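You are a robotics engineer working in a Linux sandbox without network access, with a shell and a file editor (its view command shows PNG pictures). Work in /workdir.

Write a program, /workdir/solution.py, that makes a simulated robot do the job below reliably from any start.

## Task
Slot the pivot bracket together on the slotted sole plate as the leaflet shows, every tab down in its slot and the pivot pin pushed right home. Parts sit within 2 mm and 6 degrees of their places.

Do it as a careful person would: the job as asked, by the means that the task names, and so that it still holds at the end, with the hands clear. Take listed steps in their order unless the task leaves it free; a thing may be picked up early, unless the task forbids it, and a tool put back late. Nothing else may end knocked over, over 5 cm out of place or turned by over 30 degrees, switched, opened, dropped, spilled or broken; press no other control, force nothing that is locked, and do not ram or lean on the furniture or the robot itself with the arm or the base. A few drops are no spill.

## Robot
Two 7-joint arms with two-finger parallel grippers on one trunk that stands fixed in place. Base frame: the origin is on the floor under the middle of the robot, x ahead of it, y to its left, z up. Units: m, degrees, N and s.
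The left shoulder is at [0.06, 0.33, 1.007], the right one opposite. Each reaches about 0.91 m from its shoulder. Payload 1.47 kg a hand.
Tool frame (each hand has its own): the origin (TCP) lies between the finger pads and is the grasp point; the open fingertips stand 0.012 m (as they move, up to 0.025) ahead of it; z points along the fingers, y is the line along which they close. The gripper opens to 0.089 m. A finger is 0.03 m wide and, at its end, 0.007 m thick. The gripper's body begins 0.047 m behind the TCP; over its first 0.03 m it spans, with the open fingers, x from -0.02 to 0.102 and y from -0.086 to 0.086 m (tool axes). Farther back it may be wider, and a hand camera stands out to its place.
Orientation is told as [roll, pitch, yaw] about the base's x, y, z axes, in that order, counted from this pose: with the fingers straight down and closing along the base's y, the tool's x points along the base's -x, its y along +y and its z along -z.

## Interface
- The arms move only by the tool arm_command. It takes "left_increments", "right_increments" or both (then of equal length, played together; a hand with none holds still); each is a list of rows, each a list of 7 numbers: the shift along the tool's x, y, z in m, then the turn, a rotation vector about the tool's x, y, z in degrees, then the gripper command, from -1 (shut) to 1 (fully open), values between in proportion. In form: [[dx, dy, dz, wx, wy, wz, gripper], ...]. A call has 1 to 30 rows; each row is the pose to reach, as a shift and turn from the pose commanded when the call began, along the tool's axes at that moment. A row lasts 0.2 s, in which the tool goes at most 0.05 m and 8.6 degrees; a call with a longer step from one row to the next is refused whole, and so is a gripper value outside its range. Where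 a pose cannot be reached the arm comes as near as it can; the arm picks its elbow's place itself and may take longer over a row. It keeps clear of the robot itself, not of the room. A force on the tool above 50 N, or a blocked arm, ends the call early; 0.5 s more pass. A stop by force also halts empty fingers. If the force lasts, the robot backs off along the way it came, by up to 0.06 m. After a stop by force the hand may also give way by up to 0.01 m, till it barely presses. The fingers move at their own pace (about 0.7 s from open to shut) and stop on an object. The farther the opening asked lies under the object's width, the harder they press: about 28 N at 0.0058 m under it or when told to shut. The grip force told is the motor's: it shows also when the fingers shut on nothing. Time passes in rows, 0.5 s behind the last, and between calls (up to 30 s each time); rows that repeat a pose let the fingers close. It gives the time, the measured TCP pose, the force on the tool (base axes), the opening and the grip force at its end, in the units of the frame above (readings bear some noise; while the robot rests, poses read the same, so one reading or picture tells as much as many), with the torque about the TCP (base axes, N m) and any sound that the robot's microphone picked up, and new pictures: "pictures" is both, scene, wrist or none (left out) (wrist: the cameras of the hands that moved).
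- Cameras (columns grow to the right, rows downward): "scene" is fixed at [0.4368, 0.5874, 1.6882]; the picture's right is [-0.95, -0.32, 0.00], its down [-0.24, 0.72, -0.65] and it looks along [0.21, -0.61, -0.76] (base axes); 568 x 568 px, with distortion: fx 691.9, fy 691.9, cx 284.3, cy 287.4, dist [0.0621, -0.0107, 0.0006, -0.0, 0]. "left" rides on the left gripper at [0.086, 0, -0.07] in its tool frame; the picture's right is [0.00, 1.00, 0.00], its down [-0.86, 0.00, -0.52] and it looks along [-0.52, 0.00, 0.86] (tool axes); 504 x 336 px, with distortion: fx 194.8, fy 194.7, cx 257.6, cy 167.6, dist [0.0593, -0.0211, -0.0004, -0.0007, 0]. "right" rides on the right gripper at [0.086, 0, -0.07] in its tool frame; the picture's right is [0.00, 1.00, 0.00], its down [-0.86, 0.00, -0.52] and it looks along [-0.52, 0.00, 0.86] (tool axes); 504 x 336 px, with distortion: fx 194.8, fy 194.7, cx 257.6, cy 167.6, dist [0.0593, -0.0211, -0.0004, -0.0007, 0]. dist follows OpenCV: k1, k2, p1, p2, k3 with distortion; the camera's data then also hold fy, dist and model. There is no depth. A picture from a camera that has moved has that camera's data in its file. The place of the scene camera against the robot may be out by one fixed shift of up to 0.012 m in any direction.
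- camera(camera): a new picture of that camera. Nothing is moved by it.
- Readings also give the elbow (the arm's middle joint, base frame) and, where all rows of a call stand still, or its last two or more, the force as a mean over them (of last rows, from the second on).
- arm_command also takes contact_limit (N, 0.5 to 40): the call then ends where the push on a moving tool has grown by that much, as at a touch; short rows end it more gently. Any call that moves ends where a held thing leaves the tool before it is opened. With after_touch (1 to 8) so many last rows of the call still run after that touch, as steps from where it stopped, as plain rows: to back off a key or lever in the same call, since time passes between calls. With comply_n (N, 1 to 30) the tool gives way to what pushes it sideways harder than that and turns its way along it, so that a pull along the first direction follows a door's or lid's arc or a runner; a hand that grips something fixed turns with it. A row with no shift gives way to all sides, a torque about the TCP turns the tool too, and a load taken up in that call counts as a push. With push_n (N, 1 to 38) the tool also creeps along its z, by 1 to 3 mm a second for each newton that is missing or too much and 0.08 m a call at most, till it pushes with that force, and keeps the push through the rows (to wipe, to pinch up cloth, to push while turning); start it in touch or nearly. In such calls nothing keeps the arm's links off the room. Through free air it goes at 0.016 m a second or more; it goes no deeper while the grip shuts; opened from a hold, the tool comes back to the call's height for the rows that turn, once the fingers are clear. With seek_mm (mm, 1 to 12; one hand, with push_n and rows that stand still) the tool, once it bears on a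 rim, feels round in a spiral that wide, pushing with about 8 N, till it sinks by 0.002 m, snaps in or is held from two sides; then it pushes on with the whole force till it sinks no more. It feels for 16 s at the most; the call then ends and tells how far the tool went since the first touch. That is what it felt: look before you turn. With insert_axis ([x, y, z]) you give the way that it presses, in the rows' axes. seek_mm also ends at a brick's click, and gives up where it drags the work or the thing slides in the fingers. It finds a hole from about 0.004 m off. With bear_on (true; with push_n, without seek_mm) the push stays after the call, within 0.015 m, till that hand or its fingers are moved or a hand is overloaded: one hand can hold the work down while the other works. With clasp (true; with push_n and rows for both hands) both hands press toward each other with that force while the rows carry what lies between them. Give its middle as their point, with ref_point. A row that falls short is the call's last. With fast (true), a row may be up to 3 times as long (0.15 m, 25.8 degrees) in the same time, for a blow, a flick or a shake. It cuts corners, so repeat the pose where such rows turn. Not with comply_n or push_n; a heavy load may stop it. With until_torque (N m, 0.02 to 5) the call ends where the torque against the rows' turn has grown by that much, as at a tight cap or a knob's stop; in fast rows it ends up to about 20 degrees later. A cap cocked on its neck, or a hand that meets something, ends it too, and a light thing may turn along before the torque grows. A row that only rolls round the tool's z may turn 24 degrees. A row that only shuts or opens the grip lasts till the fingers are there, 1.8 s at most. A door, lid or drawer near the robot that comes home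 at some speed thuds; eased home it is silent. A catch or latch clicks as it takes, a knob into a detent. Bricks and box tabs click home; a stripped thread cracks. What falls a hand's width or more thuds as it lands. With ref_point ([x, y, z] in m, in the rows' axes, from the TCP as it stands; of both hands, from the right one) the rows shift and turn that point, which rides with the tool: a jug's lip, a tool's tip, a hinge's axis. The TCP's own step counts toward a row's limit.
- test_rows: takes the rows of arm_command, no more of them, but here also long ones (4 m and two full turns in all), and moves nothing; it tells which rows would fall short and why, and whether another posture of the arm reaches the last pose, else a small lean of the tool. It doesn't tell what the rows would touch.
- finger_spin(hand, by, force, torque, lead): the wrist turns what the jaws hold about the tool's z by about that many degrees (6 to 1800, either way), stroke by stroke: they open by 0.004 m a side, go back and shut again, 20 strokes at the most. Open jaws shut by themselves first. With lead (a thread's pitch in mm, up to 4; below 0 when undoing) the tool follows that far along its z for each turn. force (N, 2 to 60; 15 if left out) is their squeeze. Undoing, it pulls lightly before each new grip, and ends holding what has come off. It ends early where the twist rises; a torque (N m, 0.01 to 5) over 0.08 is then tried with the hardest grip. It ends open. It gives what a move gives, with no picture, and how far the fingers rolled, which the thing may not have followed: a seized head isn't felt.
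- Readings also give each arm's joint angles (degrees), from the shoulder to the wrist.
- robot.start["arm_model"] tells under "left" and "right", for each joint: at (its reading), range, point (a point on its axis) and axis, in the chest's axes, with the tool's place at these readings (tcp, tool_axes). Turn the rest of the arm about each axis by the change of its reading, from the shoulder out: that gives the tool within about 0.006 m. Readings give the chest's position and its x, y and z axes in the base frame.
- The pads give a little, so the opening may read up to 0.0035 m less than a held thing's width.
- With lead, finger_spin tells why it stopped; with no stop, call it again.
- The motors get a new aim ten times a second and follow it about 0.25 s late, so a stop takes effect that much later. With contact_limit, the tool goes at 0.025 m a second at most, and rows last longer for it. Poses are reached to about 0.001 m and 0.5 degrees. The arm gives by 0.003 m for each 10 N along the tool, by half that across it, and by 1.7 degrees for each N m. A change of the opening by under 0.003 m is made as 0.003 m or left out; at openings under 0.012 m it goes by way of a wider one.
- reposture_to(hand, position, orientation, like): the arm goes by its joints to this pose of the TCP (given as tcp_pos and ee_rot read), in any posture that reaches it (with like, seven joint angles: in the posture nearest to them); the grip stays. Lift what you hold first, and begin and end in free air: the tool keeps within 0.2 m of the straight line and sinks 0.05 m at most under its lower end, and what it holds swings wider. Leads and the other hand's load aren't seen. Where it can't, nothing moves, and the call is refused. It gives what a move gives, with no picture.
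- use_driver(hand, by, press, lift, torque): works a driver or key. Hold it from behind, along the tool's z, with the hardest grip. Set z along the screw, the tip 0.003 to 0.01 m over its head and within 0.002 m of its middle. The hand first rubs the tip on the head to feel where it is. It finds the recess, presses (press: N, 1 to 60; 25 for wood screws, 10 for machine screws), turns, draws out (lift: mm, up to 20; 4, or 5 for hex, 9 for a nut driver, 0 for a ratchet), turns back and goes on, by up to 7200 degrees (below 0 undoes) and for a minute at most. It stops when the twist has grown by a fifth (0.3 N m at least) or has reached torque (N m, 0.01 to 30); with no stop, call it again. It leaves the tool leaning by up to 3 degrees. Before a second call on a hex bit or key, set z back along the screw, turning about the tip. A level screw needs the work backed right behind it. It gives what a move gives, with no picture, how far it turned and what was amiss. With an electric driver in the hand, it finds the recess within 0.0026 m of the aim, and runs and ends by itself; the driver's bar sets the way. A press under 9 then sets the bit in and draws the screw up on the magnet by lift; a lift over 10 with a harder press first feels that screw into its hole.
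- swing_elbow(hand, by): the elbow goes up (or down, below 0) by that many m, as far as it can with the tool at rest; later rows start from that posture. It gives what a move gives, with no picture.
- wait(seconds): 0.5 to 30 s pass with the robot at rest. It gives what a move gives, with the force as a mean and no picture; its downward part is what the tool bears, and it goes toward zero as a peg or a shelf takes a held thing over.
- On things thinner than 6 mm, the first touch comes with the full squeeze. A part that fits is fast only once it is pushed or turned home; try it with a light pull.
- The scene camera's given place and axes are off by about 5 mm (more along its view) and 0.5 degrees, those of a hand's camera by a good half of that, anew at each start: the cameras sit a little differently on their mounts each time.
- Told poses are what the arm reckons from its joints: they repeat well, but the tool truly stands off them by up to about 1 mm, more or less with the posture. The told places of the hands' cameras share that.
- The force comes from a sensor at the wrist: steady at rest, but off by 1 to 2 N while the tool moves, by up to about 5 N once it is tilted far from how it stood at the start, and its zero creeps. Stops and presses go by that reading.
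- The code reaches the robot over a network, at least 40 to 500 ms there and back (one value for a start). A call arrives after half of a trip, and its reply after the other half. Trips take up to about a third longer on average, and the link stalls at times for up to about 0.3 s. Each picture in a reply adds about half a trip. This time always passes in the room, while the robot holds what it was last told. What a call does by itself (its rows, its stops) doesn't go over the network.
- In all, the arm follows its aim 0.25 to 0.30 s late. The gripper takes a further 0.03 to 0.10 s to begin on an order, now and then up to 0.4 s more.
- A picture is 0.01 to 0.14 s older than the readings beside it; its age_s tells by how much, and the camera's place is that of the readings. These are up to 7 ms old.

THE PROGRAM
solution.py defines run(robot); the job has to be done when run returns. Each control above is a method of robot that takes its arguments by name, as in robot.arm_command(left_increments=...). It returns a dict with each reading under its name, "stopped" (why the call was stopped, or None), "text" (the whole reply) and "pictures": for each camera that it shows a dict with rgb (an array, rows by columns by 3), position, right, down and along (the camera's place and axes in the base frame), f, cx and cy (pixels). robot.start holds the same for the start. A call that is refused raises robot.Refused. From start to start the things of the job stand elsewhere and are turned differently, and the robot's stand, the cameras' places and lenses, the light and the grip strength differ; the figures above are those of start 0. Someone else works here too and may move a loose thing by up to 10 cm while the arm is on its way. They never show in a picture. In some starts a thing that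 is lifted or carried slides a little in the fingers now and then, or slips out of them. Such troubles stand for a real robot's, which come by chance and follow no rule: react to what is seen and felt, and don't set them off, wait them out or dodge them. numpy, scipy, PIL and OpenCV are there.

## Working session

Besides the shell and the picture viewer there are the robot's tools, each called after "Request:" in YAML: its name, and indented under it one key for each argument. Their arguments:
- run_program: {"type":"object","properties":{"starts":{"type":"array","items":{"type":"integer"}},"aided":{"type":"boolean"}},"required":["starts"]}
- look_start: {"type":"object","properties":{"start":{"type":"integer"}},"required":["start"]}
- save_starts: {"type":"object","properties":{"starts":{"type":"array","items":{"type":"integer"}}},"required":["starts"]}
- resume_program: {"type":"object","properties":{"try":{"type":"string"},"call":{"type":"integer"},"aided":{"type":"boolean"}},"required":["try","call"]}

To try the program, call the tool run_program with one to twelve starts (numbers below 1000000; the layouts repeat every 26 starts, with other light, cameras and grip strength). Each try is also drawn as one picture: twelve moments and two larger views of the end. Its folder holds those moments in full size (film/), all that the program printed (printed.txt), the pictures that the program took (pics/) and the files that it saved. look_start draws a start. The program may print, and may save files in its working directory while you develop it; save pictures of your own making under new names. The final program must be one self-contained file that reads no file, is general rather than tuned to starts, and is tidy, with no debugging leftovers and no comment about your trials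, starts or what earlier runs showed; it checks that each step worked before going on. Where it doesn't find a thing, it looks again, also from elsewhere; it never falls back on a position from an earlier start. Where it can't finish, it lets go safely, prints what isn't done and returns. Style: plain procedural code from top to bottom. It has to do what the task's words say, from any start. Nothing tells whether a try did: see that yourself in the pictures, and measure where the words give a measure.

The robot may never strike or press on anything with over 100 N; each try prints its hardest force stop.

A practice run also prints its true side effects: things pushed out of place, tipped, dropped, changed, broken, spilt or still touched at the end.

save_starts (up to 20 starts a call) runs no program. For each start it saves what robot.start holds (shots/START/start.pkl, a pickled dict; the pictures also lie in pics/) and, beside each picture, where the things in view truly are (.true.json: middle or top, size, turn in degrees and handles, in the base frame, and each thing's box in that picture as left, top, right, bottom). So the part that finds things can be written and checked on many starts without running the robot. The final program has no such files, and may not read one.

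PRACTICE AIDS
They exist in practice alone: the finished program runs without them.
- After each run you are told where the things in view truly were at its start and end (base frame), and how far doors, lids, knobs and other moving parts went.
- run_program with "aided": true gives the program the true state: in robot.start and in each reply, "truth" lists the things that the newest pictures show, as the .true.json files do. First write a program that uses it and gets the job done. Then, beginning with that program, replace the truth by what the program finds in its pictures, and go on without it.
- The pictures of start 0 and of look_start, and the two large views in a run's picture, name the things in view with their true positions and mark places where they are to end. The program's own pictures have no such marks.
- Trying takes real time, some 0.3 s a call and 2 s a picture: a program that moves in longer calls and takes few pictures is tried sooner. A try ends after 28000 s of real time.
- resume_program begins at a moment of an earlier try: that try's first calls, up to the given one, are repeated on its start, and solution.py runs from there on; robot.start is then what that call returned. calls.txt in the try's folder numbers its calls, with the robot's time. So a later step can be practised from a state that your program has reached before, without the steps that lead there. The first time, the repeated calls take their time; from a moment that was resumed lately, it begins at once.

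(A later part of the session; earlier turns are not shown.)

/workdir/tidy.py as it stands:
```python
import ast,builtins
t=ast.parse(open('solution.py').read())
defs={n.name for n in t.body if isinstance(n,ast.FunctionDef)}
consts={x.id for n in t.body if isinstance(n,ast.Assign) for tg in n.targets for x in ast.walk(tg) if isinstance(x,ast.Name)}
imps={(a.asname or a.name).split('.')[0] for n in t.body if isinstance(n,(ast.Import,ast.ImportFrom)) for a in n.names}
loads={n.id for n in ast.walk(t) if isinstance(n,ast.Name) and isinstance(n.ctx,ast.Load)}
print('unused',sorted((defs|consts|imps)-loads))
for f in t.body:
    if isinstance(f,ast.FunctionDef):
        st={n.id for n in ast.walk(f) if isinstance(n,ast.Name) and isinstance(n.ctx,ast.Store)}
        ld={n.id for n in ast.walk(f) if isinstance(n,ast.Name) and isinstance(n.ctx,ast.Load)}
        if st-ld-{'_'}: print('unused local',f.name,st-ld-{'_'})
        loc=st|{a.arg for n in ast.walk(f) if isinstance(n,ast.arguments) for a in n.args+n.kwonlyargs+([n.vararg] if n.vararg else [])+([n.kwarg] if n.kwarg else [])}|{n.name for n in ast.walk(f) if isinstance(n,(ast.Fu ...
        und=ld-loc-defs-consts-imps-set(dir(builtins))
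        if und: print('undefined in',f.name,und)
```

```bash
cd /workdir && cmp solution.py v/solution_077.py && echo SAME && wc solution.py && python3 -m py_compile solution.py && echo OK && python3 tidy.py; cmp solution.py v/solution_077.py && echo STILL_SAME; grep -nE "open\(|imwrite|pickle|truth|np\.load|np\.save|DEBUG|TODO" solution.py | head; grep -nE "^import|^from" solution.py
```

```text
SAME
  2403  16021 123738 solution.py
OK
unused ['run']
STILL_SAME
1614:def is_open(name, goal):
2314:    goals = [goal for goal in (sole_pose() @ seat for seat in free_seats("boss")) if is_open("boss", goal)]
2327:    goals = [goal for goal in (sole_pose() @ seat for seat in free_seats(name)) if is_open(name, goal)]
8:import heapq
9:import itertools
11:import cv2
12:import numpy as np
13:from scipy.ndimage import distance_transform_edt
14:from scipy.optimize import least_squares, linear_sum_assignment
15:from scipy.spatial import ConvexHull, cKDTree
16:from scipy.spatial.transform import Rotation
```

```bash
cd /workdir && sed -n 1,60p solution.py && grep -nE "print\(" solution.py | head -40; grep -niE "#.*(trial|start [0-9]|earlier run|try [0-9])" solution.py | head
```

```text
"""Slots the pivot bracket together on its sole plate.

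Order of the leaflet: sole plate, four bosses, two long ribs, two cross ribs,
deck, two cheeks, pivot pin. The parts are found by fitting their outlines to
the pictures of the hand cameras, and are felt into their slots.
Lengths are in m unless a name or comment says mm; poses are 4 x 4 matrices.
"""
import heapq
import itertools

import cv2
import numpy as np
from scipy.ndimage import distance_transform_edt
from scipy.optimize import least_squares, linear_sum_assignment
from scipy.spatial import ConvexHull, cKDTree
from scipy.spatial.transform import Rotation

MM = 0.001
DEG = np.pi / 180
X, Y, Z = np.eye(3)


# ---------------------------------------------------------------- poses

def unit(v):
    v = np.asarray(v, float)
    return v / np.maximum(np.linalg.norm(v, axis=-1, keepdims=True), 1e-12)


def frame(axes, origin=(0, 0, 0)):
    pose = np.eye(4)
    pose[:3, :3], pose[:3, 3] = axes, origin
    return pose


def shift(*offset):
    return frame(np.eye(3), np.ravel(offset))


def turn(axis, degrees):
    return frame(cv2.Rodrigues(unit(axis) * degrees * DEG)[0])


def twist(six):
    """The pose for a shift (first three) and a rotation vector (last three)."""
    return frame(cv2.Rodrigues(np.array(six[3:], float))[0], six[:3])


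def untwist(pose):
    return np.r_[pose[:3, 3], Rotation.from_matrix(pose[:3, :3]).as_rotvec()]


def inverse(pose):
    return frame(pose[:3, :3].T, -pose[:3, :3].T @ pose[:3, 3])


def carry(pose, points):
    return np.asarray(points, float) @ pose[:3, :3].T + pose[:3, 3]


2384:            print("Looking again:", trouble)
2396:            print("Stopped:", trouble)
2402:            print("The %s arm did not get home: %s" % (hand, trouble))
2403:    print("Not seated: " + ", ".join(still_to_do()) if still_to_do() else "The bracket is together.")
```

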